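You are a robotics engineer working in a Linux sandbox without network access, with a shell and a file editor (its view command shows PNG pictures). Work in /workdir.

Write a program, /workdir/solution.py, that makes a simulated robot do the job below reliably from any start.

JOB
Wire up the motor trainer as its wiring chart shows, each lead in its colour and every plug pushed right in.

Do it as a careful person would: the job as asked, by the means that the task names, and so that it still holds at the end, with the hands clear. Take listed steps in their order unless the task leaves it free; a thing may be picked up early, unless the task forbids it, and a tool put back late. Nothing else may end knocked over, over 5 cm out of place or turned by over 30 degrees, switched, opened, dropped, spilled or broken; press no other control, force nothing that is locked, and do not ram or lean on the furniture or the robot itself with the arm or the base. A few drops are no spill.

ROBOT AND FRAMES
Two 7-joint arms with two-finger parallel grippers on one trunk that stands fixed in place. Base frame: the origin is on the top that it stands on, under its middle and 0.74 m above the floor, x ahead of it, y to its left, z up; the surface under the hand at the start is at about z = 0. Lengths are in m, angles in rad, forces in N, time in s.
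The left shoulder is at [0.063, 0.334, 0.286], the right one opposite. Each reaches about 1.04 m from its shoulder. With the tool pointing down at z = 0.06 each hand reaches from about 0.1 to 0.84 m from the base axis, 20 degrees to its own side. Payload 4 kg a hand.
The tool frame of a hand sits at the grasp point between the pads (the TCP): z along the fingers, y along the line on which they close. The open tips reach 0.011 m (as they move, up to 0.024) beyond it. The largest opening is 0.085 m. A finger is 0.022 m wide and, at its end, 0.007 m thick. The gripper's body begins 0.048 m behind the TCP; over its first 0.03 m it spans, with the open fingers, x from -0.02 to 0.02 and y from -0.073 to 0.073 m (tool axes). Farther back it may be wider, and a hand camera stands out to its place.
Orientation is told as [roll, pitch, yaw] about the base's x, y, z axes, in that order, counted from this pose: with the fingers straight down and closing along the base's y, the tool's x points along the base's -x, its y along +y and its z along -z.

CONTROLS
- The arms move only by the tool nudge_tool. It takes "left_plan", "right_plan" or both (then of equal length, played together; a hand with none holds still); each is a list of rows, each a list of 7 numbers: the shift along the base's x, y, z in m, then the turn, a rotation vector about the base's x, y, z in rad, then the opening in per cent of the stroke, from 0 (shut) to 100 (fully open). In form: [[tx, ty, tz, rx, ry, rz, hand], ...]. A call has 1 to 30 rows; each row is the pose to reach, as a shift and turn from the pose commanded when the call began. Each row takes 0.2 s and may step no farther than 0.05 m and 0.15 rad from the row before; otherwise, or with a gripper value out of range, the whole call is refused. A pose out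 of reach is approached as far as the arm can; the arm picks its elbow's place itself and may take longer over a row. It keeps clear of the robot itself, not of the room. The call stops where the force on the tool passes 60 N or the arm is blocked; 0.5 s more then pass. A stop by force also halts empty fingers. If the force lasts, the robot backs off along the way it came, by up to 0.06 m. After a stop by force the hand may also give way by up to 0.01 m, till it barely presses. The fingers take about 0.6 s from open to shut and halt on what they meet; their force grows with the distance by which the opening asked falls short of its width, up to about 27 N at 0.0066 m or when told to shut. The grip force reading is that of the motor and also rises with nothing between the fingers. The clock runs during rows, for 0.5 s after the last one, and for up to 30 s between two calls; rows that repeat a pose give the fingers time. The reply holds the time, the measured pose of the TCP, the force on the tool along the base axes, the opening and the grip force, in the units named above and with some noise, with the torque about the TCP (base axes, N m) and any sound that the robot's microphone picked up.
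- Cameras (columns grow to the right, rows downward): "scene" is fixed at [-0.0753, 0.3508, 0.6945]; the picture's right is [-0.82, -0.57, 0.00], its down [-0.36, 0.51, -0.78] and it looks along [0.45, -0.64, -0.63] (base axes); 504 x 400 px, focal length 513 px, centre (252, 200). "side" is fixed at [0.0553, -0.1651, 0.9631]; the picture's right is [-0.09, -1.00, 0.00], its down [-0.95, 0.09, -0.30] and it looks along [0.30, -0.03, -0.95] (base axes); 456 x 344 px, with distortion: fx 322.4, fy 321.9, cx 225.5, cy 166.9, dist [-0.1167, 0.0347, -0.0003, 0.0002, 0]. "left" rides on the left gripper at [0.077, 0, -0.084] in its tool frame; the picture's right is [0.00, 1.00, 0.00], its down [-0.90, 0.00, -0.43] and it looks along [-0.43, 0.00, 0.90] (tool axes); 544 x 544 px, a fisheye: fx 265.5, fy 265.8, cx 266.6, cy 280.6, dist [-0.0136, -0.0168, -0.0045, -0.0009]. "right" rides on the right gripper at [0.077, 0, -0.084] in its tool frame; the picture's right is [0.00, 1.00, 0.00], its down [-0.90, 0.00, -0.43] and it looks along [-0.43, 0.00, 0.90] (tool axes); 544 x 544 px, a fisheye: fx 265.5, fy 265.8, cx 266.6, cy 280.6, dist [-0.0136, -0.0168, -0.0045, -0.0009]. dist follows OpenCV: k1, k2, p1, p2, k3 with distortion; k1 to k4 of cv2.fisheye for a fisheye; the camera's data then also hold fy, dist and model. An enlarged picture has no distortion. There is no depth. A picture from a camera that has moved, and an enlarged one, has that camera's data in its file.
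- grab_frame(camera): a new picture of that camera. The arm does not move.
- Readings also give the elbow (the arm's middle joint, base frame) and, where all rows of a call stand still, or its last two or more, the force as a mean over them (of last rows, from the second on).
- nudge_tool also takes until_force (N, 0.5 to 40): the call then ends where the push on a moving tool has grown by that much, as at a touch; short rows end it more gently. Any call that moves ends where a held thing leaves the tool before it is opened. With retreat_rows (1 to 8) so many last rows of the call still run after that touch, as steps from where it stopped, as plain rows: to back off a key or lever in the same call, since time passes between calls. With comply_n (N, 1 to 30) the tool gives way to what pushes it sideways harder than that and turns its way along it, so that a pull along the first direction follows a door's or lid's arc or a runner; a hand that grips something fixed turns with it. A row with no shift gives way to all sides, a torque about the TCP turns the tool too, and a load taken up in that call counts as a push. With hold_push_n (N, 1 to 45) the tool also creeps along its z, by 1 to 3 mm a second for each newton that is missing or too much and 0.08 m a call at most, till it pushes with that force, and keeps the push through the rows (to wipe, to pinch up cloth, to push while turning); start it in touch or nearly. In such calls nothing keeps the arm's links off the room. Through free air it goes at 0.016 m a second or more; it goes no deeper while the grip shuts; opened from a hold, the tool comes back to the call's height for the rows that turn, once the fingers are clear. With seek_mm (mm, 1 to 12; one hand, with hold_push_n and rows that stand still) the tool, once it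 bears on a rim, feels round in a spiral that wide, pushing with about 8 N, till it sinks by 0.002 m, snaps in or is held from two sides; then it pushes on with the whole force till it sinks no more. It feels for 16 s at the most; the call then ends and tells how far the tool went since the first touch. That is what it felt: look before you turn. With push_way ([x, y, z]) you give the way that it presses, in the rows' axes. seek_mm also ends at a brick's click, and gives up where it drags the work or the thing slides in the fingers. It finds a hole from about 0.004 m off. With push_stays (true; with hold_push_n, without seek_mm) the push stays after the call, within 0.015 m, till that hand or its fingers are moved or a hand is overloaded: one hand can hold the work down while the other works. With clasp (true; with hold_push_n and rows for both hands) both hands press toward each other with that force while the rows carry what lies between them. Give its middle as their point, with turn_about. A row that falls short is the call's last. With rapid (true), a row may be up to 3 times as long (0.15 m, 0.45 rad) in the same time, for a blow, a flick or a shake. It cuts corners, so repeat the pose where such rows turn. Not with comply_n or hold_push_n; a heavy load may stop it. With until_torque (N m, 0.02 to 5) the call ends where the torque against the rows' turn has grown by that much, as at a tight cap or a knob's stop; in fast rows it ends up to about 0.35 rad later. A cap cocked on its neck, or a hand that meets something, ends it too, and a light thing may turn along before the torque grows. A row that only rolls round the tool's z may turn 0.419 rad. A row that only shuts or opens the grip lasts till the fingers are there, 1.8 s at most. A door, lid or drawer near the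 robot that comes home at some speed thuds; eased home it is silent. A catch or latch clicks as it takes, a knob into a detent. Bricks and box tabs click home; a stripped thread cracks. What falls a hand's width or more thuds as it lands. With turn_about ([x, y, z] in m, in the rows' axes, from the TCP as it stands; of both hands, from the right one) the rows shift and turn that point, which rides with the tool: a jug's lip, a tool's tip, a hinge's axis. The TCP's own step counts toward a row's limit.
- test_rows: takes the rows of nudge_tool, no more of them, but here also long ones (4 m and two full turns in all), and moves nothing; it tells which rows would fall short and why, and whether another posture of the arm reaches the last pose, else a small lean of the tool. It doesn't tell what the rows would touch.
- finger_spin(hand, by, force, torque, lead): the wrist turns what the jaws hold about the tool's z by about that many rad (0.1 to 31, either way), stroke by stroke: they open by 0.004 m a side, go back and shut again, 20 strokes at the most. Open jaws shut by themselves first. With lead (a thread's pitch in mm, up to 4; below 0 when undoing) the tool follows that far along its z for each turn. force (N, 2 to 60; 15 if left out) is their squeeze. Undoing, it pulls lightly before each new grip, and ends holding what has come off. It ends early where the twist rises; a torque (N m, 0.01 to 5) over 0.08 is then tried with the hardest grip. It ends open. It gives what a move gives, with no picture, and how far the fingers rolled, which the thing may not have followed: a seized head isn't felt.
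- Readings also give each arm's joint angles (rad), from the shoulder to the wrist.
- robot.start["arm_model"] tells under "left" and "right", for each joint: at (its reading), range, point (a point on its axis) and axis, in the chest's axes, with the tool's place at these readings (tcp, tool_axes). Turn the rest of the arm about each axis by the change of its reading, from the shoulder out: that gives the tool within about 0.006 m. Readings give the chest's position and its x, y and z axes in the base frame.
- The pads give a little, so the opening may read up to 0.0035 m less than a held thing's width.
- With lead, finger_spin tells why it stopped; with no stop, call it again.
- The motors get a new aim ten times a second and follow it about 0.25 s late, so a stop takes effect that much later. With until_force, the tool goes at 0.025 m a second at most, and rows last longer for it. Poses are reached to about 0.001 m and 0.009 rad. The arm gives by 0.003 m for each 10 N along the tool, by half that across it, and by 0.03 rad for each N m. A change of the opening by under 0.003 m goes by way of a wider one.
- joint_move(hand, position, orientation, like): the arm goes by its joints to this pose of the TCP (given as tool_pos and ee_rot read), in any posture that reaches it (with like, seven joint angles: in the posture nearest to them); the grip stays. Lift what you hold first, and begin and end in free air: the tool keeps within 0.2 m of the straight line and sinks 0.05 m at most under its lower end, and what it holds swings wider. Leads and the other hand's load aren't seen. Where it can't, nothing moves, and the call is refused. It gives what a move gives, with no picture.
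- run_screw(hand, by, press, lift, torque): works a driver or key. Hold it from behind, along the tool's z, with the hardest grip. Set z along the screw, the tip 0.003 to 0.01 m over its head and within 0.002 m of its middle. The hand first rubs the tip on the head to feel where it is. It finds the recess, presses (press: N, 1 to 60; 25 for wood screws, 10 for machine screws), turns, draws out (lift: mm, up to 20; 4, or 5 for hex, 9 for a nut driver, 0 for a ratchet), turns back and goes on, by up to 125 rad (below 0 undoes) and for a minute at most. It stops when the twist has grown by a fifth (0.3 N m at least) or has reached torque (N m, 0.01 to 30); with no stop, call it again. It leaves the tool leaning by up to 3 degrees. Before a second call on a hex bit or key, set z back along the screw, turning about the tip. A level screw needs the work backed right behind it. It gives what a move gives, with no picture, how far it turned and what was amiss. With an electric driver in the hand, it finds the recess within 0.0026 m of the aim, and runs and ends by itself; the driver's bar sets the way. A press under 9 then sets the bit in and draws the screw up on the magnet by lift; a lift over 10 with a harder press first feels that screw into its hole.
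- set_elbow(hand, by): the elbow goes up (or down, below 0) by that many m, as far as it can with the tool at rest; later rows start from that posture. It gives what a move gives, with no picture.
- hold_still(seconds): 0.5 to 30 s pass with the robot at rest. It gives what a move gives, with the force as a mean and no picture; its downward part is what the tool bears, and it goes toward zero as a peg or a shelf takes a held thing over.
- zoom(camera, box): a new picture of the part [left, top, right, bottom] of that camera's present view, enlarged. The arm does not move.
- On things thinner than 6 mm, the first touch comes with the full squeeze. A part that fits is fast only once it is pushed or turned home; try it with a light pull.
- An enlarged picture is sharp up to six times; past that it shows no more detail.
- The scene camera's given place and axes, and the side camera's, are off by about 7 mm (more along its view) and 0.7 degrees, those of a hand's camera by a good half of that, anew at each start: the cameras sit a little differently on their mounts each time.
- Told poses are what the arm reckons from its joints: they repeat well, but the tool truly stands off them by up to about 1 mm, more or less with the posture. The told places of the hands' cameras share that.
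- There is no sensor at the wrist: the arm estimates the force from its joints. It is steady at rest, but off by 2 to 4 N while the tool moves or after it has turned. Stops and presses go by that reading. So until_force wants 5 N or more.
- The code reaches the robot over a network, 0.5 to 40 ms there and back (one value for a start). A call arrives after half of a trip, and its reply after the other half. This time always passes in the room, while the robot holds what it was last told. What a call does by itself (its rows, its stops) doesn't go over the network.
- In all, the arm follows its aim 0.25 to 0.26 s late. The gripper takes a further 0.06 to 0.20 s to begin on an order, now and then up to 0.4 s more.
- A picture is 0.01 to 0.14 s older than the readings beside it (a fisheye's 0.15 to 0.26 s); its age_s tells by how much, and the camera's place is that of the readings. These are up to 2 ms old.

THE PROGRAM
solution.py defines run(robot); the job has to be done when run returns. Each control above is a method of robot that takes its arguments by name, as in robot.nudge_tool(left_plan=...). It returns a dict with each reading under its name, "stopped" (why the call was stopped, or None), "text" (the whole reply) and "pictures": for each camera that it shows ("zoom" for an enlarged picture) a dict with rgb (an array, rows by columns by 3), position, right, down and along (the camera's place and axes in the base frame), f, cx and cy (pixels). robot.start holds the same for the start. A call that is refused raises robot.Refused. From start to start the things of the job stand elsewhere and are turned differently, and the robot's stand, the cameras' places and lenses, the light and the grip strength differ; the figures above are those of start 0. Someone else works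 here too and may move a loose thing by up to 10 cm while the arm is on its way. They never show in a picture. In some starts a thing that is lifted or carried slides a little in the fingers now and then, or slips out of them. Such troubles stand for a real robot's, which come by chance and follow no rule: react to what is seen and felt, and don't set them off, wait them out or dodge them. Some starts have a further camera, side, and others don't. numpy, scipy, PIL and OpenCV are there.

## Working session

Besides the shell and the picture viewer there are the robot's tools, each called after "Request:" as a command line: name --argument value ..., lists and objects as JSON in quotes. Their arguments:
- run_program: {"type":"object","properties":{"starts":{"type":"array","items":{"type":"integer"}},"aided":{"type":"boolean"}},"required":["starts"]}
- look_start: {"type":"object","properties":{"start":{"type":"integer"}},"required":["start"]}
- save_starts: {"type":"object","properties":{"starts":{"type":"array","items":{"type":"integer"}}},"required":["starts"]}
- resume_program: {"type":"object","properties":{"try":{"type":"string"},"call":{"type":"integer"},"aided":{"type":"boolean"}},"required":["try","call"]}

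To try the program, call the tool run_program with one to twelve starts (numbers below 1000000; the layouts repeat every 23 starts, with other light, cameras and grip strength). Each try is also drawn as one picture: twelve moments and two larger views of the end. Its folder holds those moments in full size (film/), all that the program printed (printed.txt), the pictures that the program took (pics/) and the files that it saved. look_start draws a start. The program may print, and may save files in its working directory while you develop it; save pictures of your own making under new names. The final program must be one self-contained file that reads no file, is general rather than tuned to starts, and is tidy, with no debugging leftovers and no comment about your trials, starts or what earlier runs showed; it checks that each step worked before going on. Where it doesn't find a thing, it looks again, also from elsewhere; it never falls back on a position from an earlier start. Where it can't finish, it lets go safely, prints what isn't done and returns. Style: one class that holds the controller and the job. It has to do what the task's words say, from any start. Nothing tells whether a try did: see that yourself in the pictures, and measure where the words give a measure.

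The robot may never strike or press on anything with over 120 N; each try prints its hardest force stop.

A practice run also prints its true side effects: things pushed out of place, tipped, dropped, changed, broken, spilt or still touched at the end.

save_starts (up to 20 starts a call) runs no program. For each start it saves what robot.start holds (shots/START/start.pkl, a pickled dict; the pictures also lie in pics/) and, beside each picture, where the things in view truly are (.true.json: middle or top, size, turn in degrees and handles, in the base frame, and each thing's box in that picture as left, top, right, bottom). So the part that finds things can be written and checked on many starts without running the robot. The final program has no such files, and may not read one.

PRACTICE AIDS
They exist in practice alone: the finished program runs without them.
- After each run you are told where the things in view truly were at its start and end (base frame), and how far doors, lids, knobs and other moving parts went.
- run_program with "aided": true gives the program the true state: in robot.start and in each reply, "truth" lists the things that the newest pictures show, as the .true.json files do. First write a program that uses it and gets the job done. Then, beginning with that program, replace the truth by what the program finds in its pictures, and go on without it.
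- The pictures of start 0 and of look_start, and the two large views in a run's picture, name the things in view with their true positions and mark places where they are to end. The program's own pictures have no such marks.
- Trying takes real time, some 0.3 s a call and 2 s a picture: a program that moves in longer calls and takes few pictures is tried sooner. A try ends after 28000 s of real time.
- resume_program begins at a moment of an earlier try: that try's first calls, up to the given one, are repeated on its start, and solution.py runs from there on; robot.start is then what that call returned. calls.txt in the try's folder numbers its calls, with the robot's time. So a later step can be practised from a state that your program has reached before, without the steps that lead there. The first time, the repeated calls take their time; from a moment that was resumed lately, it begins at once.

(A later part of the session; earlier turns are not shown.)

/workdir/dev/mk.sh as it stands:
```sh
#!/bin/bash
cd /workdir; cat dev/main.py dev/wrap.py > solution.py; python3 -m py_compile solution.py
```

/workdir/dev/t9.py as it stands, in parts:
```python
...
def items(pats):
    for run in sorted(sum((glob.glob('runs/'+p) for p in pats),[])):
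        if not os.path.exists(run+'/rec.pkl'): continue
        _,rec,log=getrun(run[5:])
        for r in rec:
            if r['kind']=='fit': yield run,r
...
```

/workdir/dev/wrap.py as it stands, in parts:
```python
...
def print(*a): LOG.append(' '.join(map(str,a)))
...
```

```bash
cd /workdir; sed -n 860,1301p dev/main.py
```

```text
            guesses = [plug._replace(centre=plug.centre + ray * rise / ray[2]) for rise in (0.0, 0.006, 0.012, 0.02)]
            plug = max((self.fit_plug(views, guess, (0.01, 0.01, 0.005, 0.2, 0.2)) for guess in guesses),
                       key=lambda fit: fit.score)
            if plug.score < 0.3:
                raise Setback(f"the {plug.colour} plug has moved")
        x, y, z = self.in_trainer(plug.centre)
        if z < 0.0075 or (z < 0.0098 and abs(plug.frame[2, 0]) < 0.07):      # it lies flat on the bench
            plug = plug._replace(centre=self.at(x, y, PLUG_HALF), frame=heading_frame(yaw_of(plug.frame)))
        neighbours = [fit for fit in nearby if fit.score > 0.5 and np.linalg.norm((fit.centre - plug.centre)[:2]) > 0.01]
        return plug, self.clutter_round(views[0], plug, neighbours)

    @staticmethod
    def map_grid(plug):
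        spread, level = np.arange(-MAP_REACH, MAP_REACH + 1) * 0.001, heading_frame(yaw_of(plug.frame))
        return plane_grid(plug.centre + PLUG_HALF * UP, level[:, 0], level[:, 1], spread, spread)

    def clutter_round(self, view, plug, neighbours):
        """A map of the cables and plugs round a plug, seen from above; its rows run along the plug."""
        grid = self.map_grid(plug)
        pixels = project(view, grid)
        along, across = np.mgrid[-MAP_REACH:MAP_REACH + 1, -MAP_REACH:MAP_REACH + 1]
        own = sample(self.plug_mask(view, plug.centre, plug.frame, 0.0015), pixels) > 0
        own |= (along < -25) & (np.abs(across) < 1 - 0.15 * along)
        clutter = np.any([(sample(colour_map(view["tone"], colour), pixels) > 0.6) & ~(own & (colour == plug.colour))
                          for colour in COLOURS], axis=0)
        x, y, _ = np.moveaxis(self.in_trainer(grid), -1, 0)
        for name in self.seated:
            clutter |= (np.abs(y - SOCKETS[name]) < 0.0015) & (x > -0.07) & (self.wiring[name] == plug.colour)
        clutter = cv2.morphologyEx((clutter & (x < 0)).astype(np.uint8), cv2.MORPH_OPEN, np.ones((2, 2)))
        rigid = cv2.morphologyEx(clutter, cv2.MORPH_OPEN, disc(9))
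        for other in neighbours:
            rigid |= sample(self.plug_mask(view, other.centre, other.frame, 0, ["body", "pin"]), pixels)
        return np.maximum(clutter, 4 * rigid).astype(np.float32)

    # ---------------------------------------------------------------- planning

    def grasp_pose(self, plug, place, lean, flipped, least_height=0.002):
        """The tool's pose with the fingertips beside a plug, at a place along it and as low as its underside."""
        tool = heading_frame(yaw_of(plug.frame), lean) @ heading_frame(np.pi * flipped) @ DOWN
        point = plug.centre + plug.frame[:, 0] * place
        tips = max(point[2] - PLUG_HALF - 0.001, self.at(0, 0, least_height + FINGER_HALF_WIDTH * abs(np.sin(lean)))[2])
        return point + tool[:, 2] * ((tips - point[2]) / tool[2, 2] - FINGER_REACH), tool

    @staticmethod
    def backed_off(pose, rise, shift=0.0):
        """A pose drawn back along the fingers until it is so much higher, and shifted."""
        return pose[0] + pose[1][:, 2] * rise / pose[1][2, 2] + shift, pose[1]

    @staticmethod
    def holding(grip, centre, frame):
        """The tool's pose that puts a held plug (its centre and axes in the tool's frame) at a pose."""
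        tool = frame @ grip[1].T
        return centre - tool @ grip[0], tool

    def carry_path(self, grip, pose, name):
        """From the bench, over the other leads, to just before a socket."""
        x, y, _ = self.in_trainer(pose[0] + pose[1] @ grip[0])
        start = np.array([min(x, -0.055), y, CARRY_HEIGHT])
        end = np.array([-PLUG_TIP - STAND_OFF, SOCKETS[name], CARRY_HEIGHT])
        yaw = yaw_of(self.facing().T @ pose[1] @ grip[1])
        path = [(pose[0] + 0.008 * UP, pose[1])]
        path += [self.holding(grip, self.at(*(start + (end - start) * k)), self.facing(yaw * (1 - k)))
                 for k in np.linspace(0, 1, 4)]
        return path + [self.holding(grip, self.at(*end[:2], SOCKET_HEIGHT), self.facing())]

    def aside_path(self, grip, pose, name, share):
        """Along the bench, away from the trainer, and some share of the way round toward facing the socket."""
        start = self.in_trainer(pose[0] + pose[1] @ grip[0])
        end = np.array([np.clip(start[0] - 0.02, -0.13, -0.09),
                        start[1] + share * np.clip(SOCKETS[name] - start[1], -0.04, 0.04), PLUG_HALF])
        yaw = yaw_of(self.facing().T @ pose[1] @ grip[1])
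        stages = (((end[0], start[1], start[2] + 0.004), 0), (end + 0.004 * UP, 0.5), (end + 0.004 * UP, 1), (end, 1))
        spins = [(point, heading_frame(-yaw * share * k) @ pose[1]) for point, k in stages]
        return [(self.at(*point) - tool @ grip[0], tool) for point, tool in spins]

    def best_way(self, plug, name, hands, clutter=None, limit=np.inf):
        """The easiest way to take a plug to a socket, or else to set it aside where it is easier to take."""
        tried = [(hand, place) for centre, hand, place in self.failures if np.linalg.norm(centre - plug.centre) < 0.015]
        crowding = area_round(clutter, -12, 12, 18)[:, MAP_REACH] if clutter is not None else np.zeros(2 * MAP_REACH)
        options = []
        for hand in hands:
            for place in FIRM_PLACES + END_PLACES:
                cost = (0.7 * (hand != self.hand) + 60 * abs(place - FIRM_PLACES[0])
                        + 0.004 * crowding[MAP_REACH + round(place * 1000)]
                        + 0.2 * sum(h == hand for h, _ in tried) ** 2 + 0.4 * sum(abs(p - place) < 0.005 for _, p in tried) ** 2)
                for lean in (0.0, -0.15, -0.3, 0.15):
                    if place in FIRM_PLACES:
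                        options.append(Way(cost + 3 * abs(lean), hand, place, lean, False, None, None))
                    options += [Way(cost + 3 * abs(lean) + 5 + 0.3 * flipped - share, hand, place, lean, flipped, share, None)
                                for flipped in (False, True) for share in (1.0, 0.5, 0.0)]
        best, efforts = None, {}
        for way in sorted(options, key=lambda option: option.cost):
            if way.cost >= limit:
                break
            grasp = self.grasp_pose(plug, way.place, way.lean, way.flipped)
            path = [self.backed_off(grasp, SAFE_HEIGHT - grasp[0][2]), grasp]
            kind = way.hand, way.lean, way.flipped, way.aside
            if efforts.get(kind) == np.inf or not self.is_clear(path[::-1], READY_OPENING):
                continue
            grip = grasp[1].T @ (plug.centre - grasp[0]), grasp[1].T @ plug.frame
            if way.aside is None:
                path += self.carry_path(grip, grasp, name)
                path.append(self.holding(grip, self.socket(name) - self.facing()[:, 0] * PLUG_FRONT, self.facing()))
            else:
                path += self.aside_path(grip, grasp, name, way.aside)
            path.append(self.backed_off(path[-1], SAFE_HEIGHT - path[-1][0][2]))
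            if not self.is_clear(path[3:], 2 * PLUG_HALF):
                continue
            if kind not in efforts:
                efforts[kind] = self.best_posture(way.hand, path)[0]
            if way.cost + efforts[kind] < limit:
                limit = way.cost + efforts[kind]
                best = way._replace(cost=limit, path=path)
        return best

    def hindrance(self, plug, name):
        """What speaks against taking this plug to this socket next."""
        y, target = self.in_trainer(plug.centre)[1], SOCKETS[name]
        names = self.open_sockets(plug.colour)
        cost = 0.3 * len(names) + 6 * max(0.9 - plug.score, 0) + 2 * abs(y - target)
        for other in self.loose:
            if other is plug:
                continue
            other_x, other_y, _ = self.in_trainer(other.centre)
            cost += 1.5 * np.exp(-((other_y - target) / 0.025) ** 2) * np.clip((other_x + 0.15) / 0.1, 0.2, 1)
            cost += ((other_y - y) * (target - other_y) > 0) * (1.0 if other.colour == plug.colour else 0.3)
            if other.colour == plug.colour:
                on_left = (plug.centre - other.centre) @ (plug.frame[:, 1] + other.frame[:, 1]) > 0
                cost += 4 * (on_left != (target == max(SOCKETS[n] for n in names)))
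                cost += 10 * max(abs(y - other_y) - abs(target - other_y), 0)
        return cost

    def choose_move(self):
        """The plug, the socket and the hand for the next step."""
        moves = [(self.hindrance(plug, name), plug, name) for plug in self.loose for name in self.open_sockets(plug.colour)]
        best, limit = None, np.inf
        for cost, plug, name in sorted(moves, key=lambda move: move[0]):
            way = self.best_way(plug, name, self.ready, limit=limit - cost)
            if way:
                best, limit = (plug, name, way), cost + way.cost
        if not best:
            raise Setback("neither arm reaches a loose plug")
        return best

    def choose_landing(self, plug, way, clutter):
        """Where the fingers come down on free bench, as shifts from the grasp: along the plug, and to its side.

        From there they push stray cables aside, so that none is caught between them.
        """
        level, row = heading_frame(yaw_of(plug.frame)), MAP_REACH + round(way.place * 1000)
        under_open = 0.6 * area_round(clutter, -13, 13, 13) + 0.4 * area_round(clutter, -13, 13, 19)
        under_shut, across_plug = area_round(clutter, -13, 13, 11), clutter[:, MAP_REACH - 10:MAP_REACH + 11].sum(1)
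        options = []
        for along in range(-44, 45, 2):
            cost = 0.5 * abs(along) + 5 * (along != 0) + across_plug[row + along + 13:row + 13].sum()   # shoved against its tail
            options.append((cost + under_open[row + along, MAP_REACH], along, 0))
            options += [(cost + 15 + abs(side) + 0.3 * under_open[row + along, MAP_REACH]
                         + under_shut[row + along, MAP_REACH + side], along, side)
                        for side in (-34, -28, -22, -16, -10, -5, 5, 10, 16, 22, 28, 34)]
        grasp = way.path[1]
        for _, along, side in sorted(options):
            slide, sweep = level[:, 0] * along / 1000, level[:, 1] * side / 1000
            descent = [self.backed_off(grasp, rise, slide + sweep) for rise in (0.07, 0.014)]
            if (self.is_clear([grasp, self.backed_off(grasp, 0, slide), self.backed_off(grasp, 0.014, slide)], READY_OPENING)
                    and self.is_clear(descent + [self.backed_off(grasp, 0.014, slide)], 0 if side else READY_OPENING)):
                return slide, sweep

    def choose_exit(self, plug, way, clutter):
        """The shift along the bench that brings a grasped plug out from under cables and seated plugs."""
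        x, y, _ = np.moveaxis(self.in_trainer(self.map_grid(plug)), -1, 0)
        fixed = (x > 0.003) & (np.abs(y) < 0.23)
        for name in self.seated:
            fixed |= (np.abs(y - SOCKETS[name]) < PLUG_HALF) & (x > PLUG_END - PLUG_FRONT - 0.004)
        above = area_round(clutter + 10 * fixed.astype(np.float32), round(way.place * 1000) - 8, 31, 9)
        level, grasp = heading_frame(yaw_of(plug.frame)), way.path[1]
        options = [(above[MAP_REACH + along, MAP_REACH + side] + 0.8 * np.hypot(along, side), along, side)
                   for along in range(-52, 13, 4) for side in range(-32, 33, 4)]
        for _, along, side in sorted(options):
            shift = level @ (along, side, 0) / 1000
            if self.is_clear([grasp, self.backed_off(grasp, 0, shift)], 2 * PLUG_HALF):
                return shift
        return np.zeros(3)

    # ---------------------------------------------------------------- handling

    def feel_to(self, pose, force=6):
        """Move the fingers gently, on past what gives way; they may stop just short, on a cable."""
        left = np.inf
        for _ in range(3):
            arrived = self.move(pose, speed=0.025, until_force=force)
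            before, left = left, np.linalg.norm(self.pose(self.hand)[0] - pose[0])
            if arrived or left < 0.0035:
                return
            if before - left < 0.003:
                break
        raise Setback("the fingers met something beside the plug")

    def pick(self, plug, way, clutter):
        """Take hold of a lying plug.  Gives its centre and axes in the tool's frame."""
        slide, sweep = self.choose_landing(plug, way, clutter)
        crowded = area_round(clutter, -13, 13, 18)[:, MAP_REACH]
        rows = MAP_REACH + np.round(1000 * (way.place + np.array([0, slide @ plug.frame[:, 0]]))).astype(int)
        by_body = way.place > PLUG_END
        over_cables = by_body and crowded[rows].max() > 8
        grasp = self.grasp_pose(plug, way.place, way.lean, way.flipped, 0.0042 if over_cables else 0.002)
        self.go_to(*way.path)
        self.must_move(self.backed_off(grasp, 0.07, slide + sweep), self.backed_off(grasp, 0.045, slide + sweep),
                       opening=0.001 if sweep.any() else READY_OPENING, settle=2)
        if sweep.any():
            self.feel_to(self.backed_off(grasp, 0.0125, slide + sweep))
            self.feel_to(self.backed_off(grasp, 0.0125, slide), 7)
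            self.move(opening=READY_OPENING, settle=1)
        self.feel_to(self.backed_off(grasp, 0, slide))
        if slide.any():
            self.feel_to(grasp, 7)
        self.move(opening=0.0, settle=1)
        if not (0.0105 if by_body else 0.0015) < self.reading[self.hand + "_grip_width"] < 0.0138:
            self.move(opening=READY_OPENING, settle=1)
            raise Setback(f"the fingers don't hold the {plug.colour} plug alone")
        position, tool = self.pose(self.hand)
        along, across = tool.T @ plug.frame[:, 0] * (1, 0, 1), np.array([0, -1.0 if way.flipped else 1.0, 0])
        along /= np.linalg.norm(along)
        return tool.T @ (plug.centre - position) * (1, 0, 1), np.c_[along, across, np.cross(along, across)]

    def measure_grip(self, view, colour, grip, height_known):
        """The held plug's pose in the tool's frame, as a picture shows it.

        One picture hardly tells a shift along the plug from one in height, so the better known of the two is trusted.
        """
        position, tool = self.pose(self.hand)
        spread = (0.005, 0.0015, 0.0015, 0.08, 0.015) if height_known else (0.0015, 0.0015, 0.003, 0.08, 0.015)
        plug = self.best_fit([view], Plug(colour, position + tool @ grip[0], tool @ grip[1], 0), spread)
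        if plug.score < 0.45:
            raise Setback(f"the {colour} plug isn't seen as it should lie between the fingers")
        return tool.T @ (plug.centre - position), tool.T @ plug.frame

    def line_up(self, name, grip, height_known):
        """Measure the held plug and its socket until the pin stands square before the hole."""
        square = self.facing()
        hole = self.socket(name)
        for _ in range(3):
            if not self.is_clear([self.holding(grip, hole - square[:, 0] * PLUG_FRONT, square)], 2 * PLUG_HALF):
                raise Setback("the plug is held so that the hand would touch the trainer")
            self.must_move(self.holding(grip, hole - square[:, 0] * (PLUG_TIP + STAND_OFF), square), speed=0.05, settle=2)
            view = self.look_closely(hole + box_corners((-0.075, -0.014, -0.004), (0.004, 0.014, 0.016)) @ square.T)
            before, grip = grip, self.measure_grip(view, self.wiring[name], grip, height_known)
            seen, share = self.find_disc(view, self.socket(name), 0.004)
            if share > 0.35:
                hole = seen
            if np.linalg.norm(turn_between(before[1], grip[1])) < 0.06 and np.linalg.norm(before[0] - grip[0]) < 0.004:
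                break
        return hole, grip

    def depth(self, grip, hole):
        """How far the held plug's pin is in."""
        position, tool = self.pose(self.hand)
        return (position + tool @ (grip[0] + grip[1][:, 0] * PLUG_TIP) - hole) @ self.facing()[:, 0]

    def insert(self, name, grip, height_known):
        """Push the held plug in until it snaps; if it meets the rim, feel for the hole."""
        square, full = self.facing(), PLUG_TIP - PLUG_FRONT
        way = square[:, 0]
        for again in (False, True):
            hole, grip = self.line_up(name, grip, height_known or again)
            self.must_move(self.holding(grip, hole - way * (PLUG_TIP + 0.004), square), speed=0.05, settle=1)
            self.heard = ""
            self.move(self.shifted(way * (0.004 + full + 0.007)), speed=0.015, until_force=16)
            if "snap" not in self.heard:
                if self.depth(grip, hole) < 0.004:
                    self.move(settle=2, hold_push_n=18, seek_mm=4, push_way=way.tolist())
                    self.aim[self.hand] = self.pose(self.hand)
                else:
                    self.move(self.shifted(way * 0.016), speed=0.015, until_force=24)
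            if "snap" in self.heard:
                self.bear(HOME_PUSH)
                return
            self.move(self.shifted(-way * (max(self.depth(grip, hole), 0) + STAND_OFF)), speed=0.02)
        raise Setback(f"the {self.wiring[name]} plug didn't go into {name}")

    def bear(self, lead):
        """Aim so far beyond where the tool stands, toward the trainer."""
        way = self.facing()[:, 0]
        ahead = (self.aim[self.hand][0] - self.pose(self.hand)[0]) @ way
        self.move(self.shifted(way * (lead - ahead)), speed=0.025, settle=1)

    def release(self):
        """Ease off the push, open a little and go up."""
        self.bear(0.001)
        self.open_and_rise()

    def open_and_rise(self):
        if self.opening[self.hand] < 2 * PLUG_HALF:
            self.move(opening=READY_OPENING, settle=1)
        pose = self.aim[self.hand]
        if pose[0][2] < SAFE_HEIGHT:
            self.move(self.backed_off(pose, SAFE_HEIGHT - pose[0][2]))

    def let_go(self):
        """Lay down whatever the fingers hold, clear of the trainer, and go up."""
        hand = self.hand
        if self.opening[hand] == 0 and self.reading[hand + "_grip_width"] > 0.002:
            x, _, z = self.in_trainer(self.pose(hand)[0])
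            if z > 0.04:
                self.move(self.shifted(self.facing()[:, 0] * min(-0.1 - x, 0)), speed=0.06)
                self.move(self.shifted(UP * (FINGER_REACH + 0.005 - z)), speed=0.025, until_force=6)
        self.open_and_rise()

    # ----------------------------------------------------------------- the job

    def connect_next(self):
        """Put one more plug into its socket, or set it aside where it can be taken better."""
        self.survey()
        plug, name, way = self.choose_move()
        try:
            self.use(way.hand)
            plug, clutter = self.examine(plug)
            way = self.best_way(plug, name, [self.hand], clutter) or way._replace(path=None)
            if not way.path:
                raise Setback(f"the {self.hand} hand can't take the {plug.colour} plug")
            grip = self.pick(plug, way, clutter)
            if way.aside is not None:
                *path, down = self.aside_path(grip, self.aim[self.hand], name, way.aside)
                self.must_move(*path, speed=0.04)
                self.move(down, speed=0.025, until_force=6)
                self.open_and_rise()
                raise Setback(f"the {plug.colour} plug had to be set aside first")
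            out = self.shifted(self.choose_exit(plug, way, clutter) + 0.002 * UP)
            self.must_move(out, *self.carry_path(grip, out, name), speed=0.07)
            self.insert(name, grip, self.in_trainer(plug.centre)[2] < PLUG_HALF + 0.001)
        except Setback:
            self.failures.append((plug.centre, way.hand, way.place))
            self.in_doubt |= self.aim[self.hand][0][2] < SAFE_HEIGHT / 2      # down among the leads, it may have moved others
            raise
        self.seated.add(name)
        self.release()
        print(f"the {plug.colour} plug snapped into {name}")

    def press_home(self, name, plug):
        """Take hold of a plug that stands out of its socket and push it in."""
        way = self.facing()[:, 0]
        grasp = self.grasp_pose(plug._replace(frame=self.facing()), FIRM_PLACES[2], 0.0, False)
        end = grasp[0] + way * ((self.socket(name) - plug.centre) @ way - PLUG_FRONT + HOME_PUSH), grasp[1]
        self.go_to(self.backed_off(grasp, SAFE_HEIGHT - grasp[0][2]), grasp, end)
        self.must_move(self.backed_off(grasp, 0.025), opening=READY_OPENING, settle=1)
        self.feel_to(grasp)
        self.move(opening=0.0, settle=1)
        self.move(end, speed=0.015, settle=1, until_force=24)
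        self.release()

    def look_at_socket(self, name):
        """The plug of the right colour in a socket and how far it stands out, as seen from where the camera is."""
        square = self.facing()
        home = Plug(self.wiring[name], self.socket(name) - square[:, 0] * PLUG_FRONT, square, 0)
        view = self.look_closely(home.centre + box_corners((-0.04, -0.015, 0), (0.02, 0.015, 0)) @ square.T)
        plug = self.best_fit([view], home, (0.005, 0.0007, 0.0007, 0.03, 0.04))
        stray = (plug.centre - home.centre) @ square
        return (plug, -stray[0]) if plug.score > 0.4 and abs(stray[1]) < 0.002 and -0.014 < stray[0] < 0.003 else (None, None)

    def inspect(self):
        """See which plugs are in their sockets, and press home those that stand out.

        A sight that contradicts what was believed is checked from the next place.
        """
        self.standing_out = {}
        for side in (1, -1):
            names = [name for name in self.wiring if side * SOCKETS[name] > 0]
            middle = np.mean([SOCKETS[name] for name in names])
            for x, y in ((-0.04, middle), (-0.05, middle - side * 0.08), (-0.09, middle + side * 0.05)):
                if not names or not self.go_to_view(self.at(x, y, 0.25)):
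                    continue
                sights = {}
                for name in list(names):
                    believed = name in self.seated
                    self.seated.discard(name)
                    plug, out = self.look_at_socket(name)
                    if plug:
                        self.seated.add(name)
                        sights[name] = plug, out
                    if believed == (name in self.seated):
                        names.remove(name)
                outs = [out for _, out in sights.values()]
                self.standing_out.update({name: plug for name, (plug, out) in sights.items()
                                          if out > min(np.median(outs) + 0.0007, 0.0012)})
        self.in_doubt = False
        for name, plug in self.standing_out.items():
            if name in self.seated and self.presses.count(name) < 3:
                print(f"the {plug.colour} plug stands out of {name}")
                self.presses.append(name)
                self.in_doubt = True
                self.press_home(name, plug)

    def attempt(self, step, *arguments):
        """Do a step; after a setback, let go safely."""
        try:
            step(*arguments)
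        except (Setback, self.robot.Refused) as setback:
            print(f"setback: {setback}")
            self.let_go()

    def prepare(self):
        """Find the wall and the trainer, read the chart, and calibrate both hands on the sockets."""
        self.find_wall()
        for shift in (0.0, 0.04, -0.04, 0.08):
            if not self.ready:
                self.attempt(self.find_trainer, shift)
            if self.trainer and not self.wiring:
                self.attempt(self.read_chart, shift)
            for hand in HANDS:
                if self.trainer and hand not in self.ready:
                    self.attempt(self.calibrate, hand, shift)
        if self.ready:
            self.attempt(self.use, self.ready[0])

    def next_step(self):
        if self.hand not in self.ready:
            self.use(self.ready[0])
        if self.in_doubt:
            self.inspect()
        else:
            self.connect_next()
            self.in_doubt |= len(self.seated) == len(self.wiring)

    def run(self):
        self.prepare()
        for _ in range(MOST_STEPS):
            if not self.ready or not self.wiring or (len(self.seated) == len(self.wiring) and not self.in_doubt):
                break
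            self.attempt(self.next_step)
        self.attempt(self.park)
        missing = [f"{colour} plug right into {name}" for name, colour in self.wiring.items()
                   if name not in self.seated or name in self.standing_out]
        if not self.wiring:
            print("not done: all the wiring, since the chart wasn't read")
        elif missing or self.in_doubt:
            print("not done: " + ", ".join(missing or ["the last check of the plugs"]))
        else:
            print("all eight plugs are in")


def run(robot):
    TrainerWiring(robot).run()
```

```bash
cd /workdir; bash dev/mk.sh; cat dev/wrap.py | head -100; python - <<'E'
import ast,sys
src=open('dev/main.py').read(); t=ast.parse(src)
names={}
for n in ast.walk(t):
    if isinstance(n,ast.Name): names.setdefault(n.id,[]).append(type(n.ctx).__name__)
    if isinstance(n,ast.Attribute): names.setdefault('.'+n.attr,[]).append(type(n.ctx).__name__)
for n in ast.walk(t):
    if isinstance(n,ast.FunctionDef):
        if n.name not in names and '.'+n.name not in names: print('unused def',n.name)
        st={x.id for x in ast.walk(n) if isinstance(x,ast.Name) and isinstance(x.ctx,ast.Store)}|{a.arg for a in n.args.args}
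        ld={x.id for x in ast.walk(n) if isinstance(x,ast.Name) and isinstance(x.ctx,ast.Load)}
        u=st-ld-{'_','self'}
        if u: print(n.name,'unused',u)
for k,v in names.items():
    if 'Load' not in v and k!='_': print('never loaded',k)
print(max(len(l) for l in src.splitlines()))
E
```

```text
# ======================= development wrapper (not part of the final program)
import pickle, time, traceback, builtins
LOG=[]
def print(*a): LOG.append(' '.join(map(str,a)))
class Spy:
    def __init__(s, robot):
        s.r=robot; s.start=robot.start; s.Refused=robot.Refused; s.n=0; s.truth=robot.start.get('truth'); s.log=[]
    def __getattr__(s,name):
        def call(**kw):
            try: r=getattr(s.r,name)(**kw)
            except s.Refused as e:
                print('   REFUSED',name,e); raise
            s.n+=1
            if r.get('truth'): s.truth=r['truth']
            if 't' in r:
                h=kw.get('hand') or ('left' if 'left_plan' in kw else 'right')
                ex=[l[:150] for l in r['text'].split('\n') if not l.startswith(('t:','left_','right_','chest','head pan','left joints','right joints'))]
                op={k:v for k,v in kw.items() if k in('until_force','seek_mm')}
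                print(f'   #{s.n} {name[:5]} {h[0]} t={r["t"]}',r[h+'_tool_pos'],r[h+'_ee_rot'],'F',r[h+'_wrist_force'],'w',r[h+'_grip_width'],op or '',('q',r[h+'_joint angles'],np.round(kw['like'],2).tolist()) if name=='joint_move' else '',ex or '')
            else: print(f'   #{s.n} {name}')
            s.log.append((s.n,name,kw,{k:v for k,v in r.items() if k!='pictures'}))
            return r
        return call
def f3(v,k=1000,d=1): return np.round(np.array(v)*k,d).tolist()
class Dbg(TrainerWiring):
    rec=[]
    def keep(s,kind,**kw):
        def slim(v):
            if isinstance(v,dict) and 'rgb' in v: return {**{k:x for k,x in v.items() if k not in('tone','hidden')},'rgb':cv2.imencode('.png',v['rgb'].astype(np.uint8))[1],'hidden':cv2.imencode('.png',v['hidden'])[1],'base':np.log(v['rgb'][0,0]+6)-v['tone'][0,0]}
            if isinstance(v,(list,tuple)): return [slim(x) for x in v]
            return v
        s.rec.append(dict(kind=kind,n=s.robot.n,hand=s.hand,reading={k:v for k,v in s.reading.items() if k!='pictures'},trainer=dict(s.trainer),seated=set(s.seated),truth=s.robot.truth,wall=s.wall,bench=dict(s.bench),mount_error=dict(s.mount_error),**{k:slim(v) for k,v in kw.items()}))
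    def near(s,colour,centre,frame):
        T=[t for t in s.robot.truth or [] if t['name']==colour+' plug']
        if not T: return ''
        c=centre+frame[:,0]*0.002; t=min(T,key=lambda t:np.linalg.norm(t['centre']-c))
        return f"err {f3(frame.T@(c-t['centre']))} yaw {np.degrees(yaw_of(frame)):.1f}/{t['yaw']+90} pitch {-np.degrees(np.arcsin(frame[2,0])):.1f}/{90-t['tilt']} z {t['foot_top_z']}"
    def find_dots(s,view):
        d=super().find_dots(view); s.keep('dots',view={**view,'tone':np.log(view['rgb']+6)}); print('  dots',len(d),s.match_terminals(d)); return d
    def find_wall(s):
        super().find_wall(); print('wall',round(s.wall,3))
    def calibrate(s,hand,shift):
        print('coarse',f3(s.trainer[hand][0]),yaw_of(s.trainer[hand][1]))
        super().calibrate(hand,shift); print('CAL',s.hand,f3(s.trainer[s.hand][0]),round(yaw_of(s.trainer[s.hand][1]),4),f3(s.mount_error[s.hand]))
    def find_plugs(s,views,*a,**k):
        r=super().find_plugs(views,*a,**k); s.keep('find',views=views,args=a,out=r)
        if len(views)>1:
            for p in r: print('  found',p.colour,round(p.score,2),f3(s.in_trainer(p.centre)[:2],d=0),s.near(*p[:3]))
        return r
    def examine(s,plug):
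        s.fits=[]
        try: p,c=super().examine(plug)
        finally:
            for n in (1,2):
                F=[f for f in s.fits if len(f[0])==n and f[2].colour==plug.colour and np.linalg.norm(f[2].centre-plug.centre)<0.03]
                if F:
                    v,a,r=max(F,key=lambda f:f[2].score); s.keep('fit',views=v,args=a,out=r); print(f'  fit{n} {r.colour} score {r.score:.2f}',f3(s.in_trainer(r.centre)),s.near(*r[:3]))
        s.keep('clutter',plug=p,clutter=c); return p,c
    fits=[]
    def fit_plug(s,views,*a,**k):
        r=super().fit_plug(views,*a,**k); s.fits=s.fits[-80:]+[(list(views),a,r)]; return r
    def measure_grip(s,view,colour,grip,*k):
        s.fits=[]
        try: return super().measure_grip(view,colour,grip,*k)
        finally:
            v,a,r=max(s.fits,key=lambda f:f[2].score); s.keep('fit',views=v,args=a,out=r,held=True); print(f'  held {r.colour} score {r.score:.2f}',s.near(*r[:3]))
    def look_at_socket(s,name):
        s.fits=[]; o=super().look_at_socket(name)
        v,a,r=max(s.fits,key=lambda f:f[2].score); s.keep('fit',views=v,args=a,out=r,socket=name); print(f'  socket {name} score {r.score:.2f}',f3(s.in_trainer(r.centre)-[-PLUG_FRONT,SOCKETS[name],SOCKET_HEIGHT]),s.near(*r[:3])); return o
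    def choose_move(s):
        t=time.process_time(); p,n,w=super().choose_move(); print('MOVE',p.colour,f3(s.in_trainer(p.centre)[:2],d=0),'yaw %.0f'%np.degrees(yaw_of(p.frame)),'->',n,'hind %.2f'%s.hindrance(p,n),'cost %.2f'%w.cost,w[1:-1],'%.1fs'%(time.process_time()-t)); return p,n,w
    def choose_landing(s,plug,way,c):
        a,b=super().choose_landing(plug,way,c); print('  WAY %.2f'%way.cost,way[1:-1],'landing',f3(plug.frame.T@(a+b),d=0)[:2]); return a,b
    def choose_exit(s,plug,way,c):
        a=super().choose_exit(plug,way,c); print('  exit',f3(plug.frame.T@a,d=0)[:2]); return a
    def line_up(s,name,grip,*k):
        h,g=super().line_up(name,grip,*k); print('  lineup hole',f3(h-s.socket(name)),'grip',f3(grip[0]),'->',f3(g[0]),'turn',f3(turn_between(grip[1],g[1]),57.3)); return h,g
    def insert(s,name,grip,*k):
        super().insert(name,grip,*k); print('  depth',f3(s.depth(grip,s.socket(name))))
def run(robot):
    spy=Spy(robot); d=Dbg(spy)
    try: d.run()
    finally:
        pickle.dump((d.rec,spy.log),open('rec.pkl','wb')); open('log.txt','w').write('\n'.join(LOG)+'\n')
        builtins.print('\n'.join(l[:110] for l in LOG if l.startswith(('setback','not done','all eight')) or 'stands out' in l)[-900:], '| seeks',sum('seek_mm' in l for l in LOG),'pops',sum('pop' in l for l in LOG),'refused',sum('REFUSED' in l for l in LOG),'leant',sum('leant' in l or 'blocked' in l for l in LOG))
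unused def __init__
go_to unused {'cost'}
never loaded FINGER_THICKNESS
134
```

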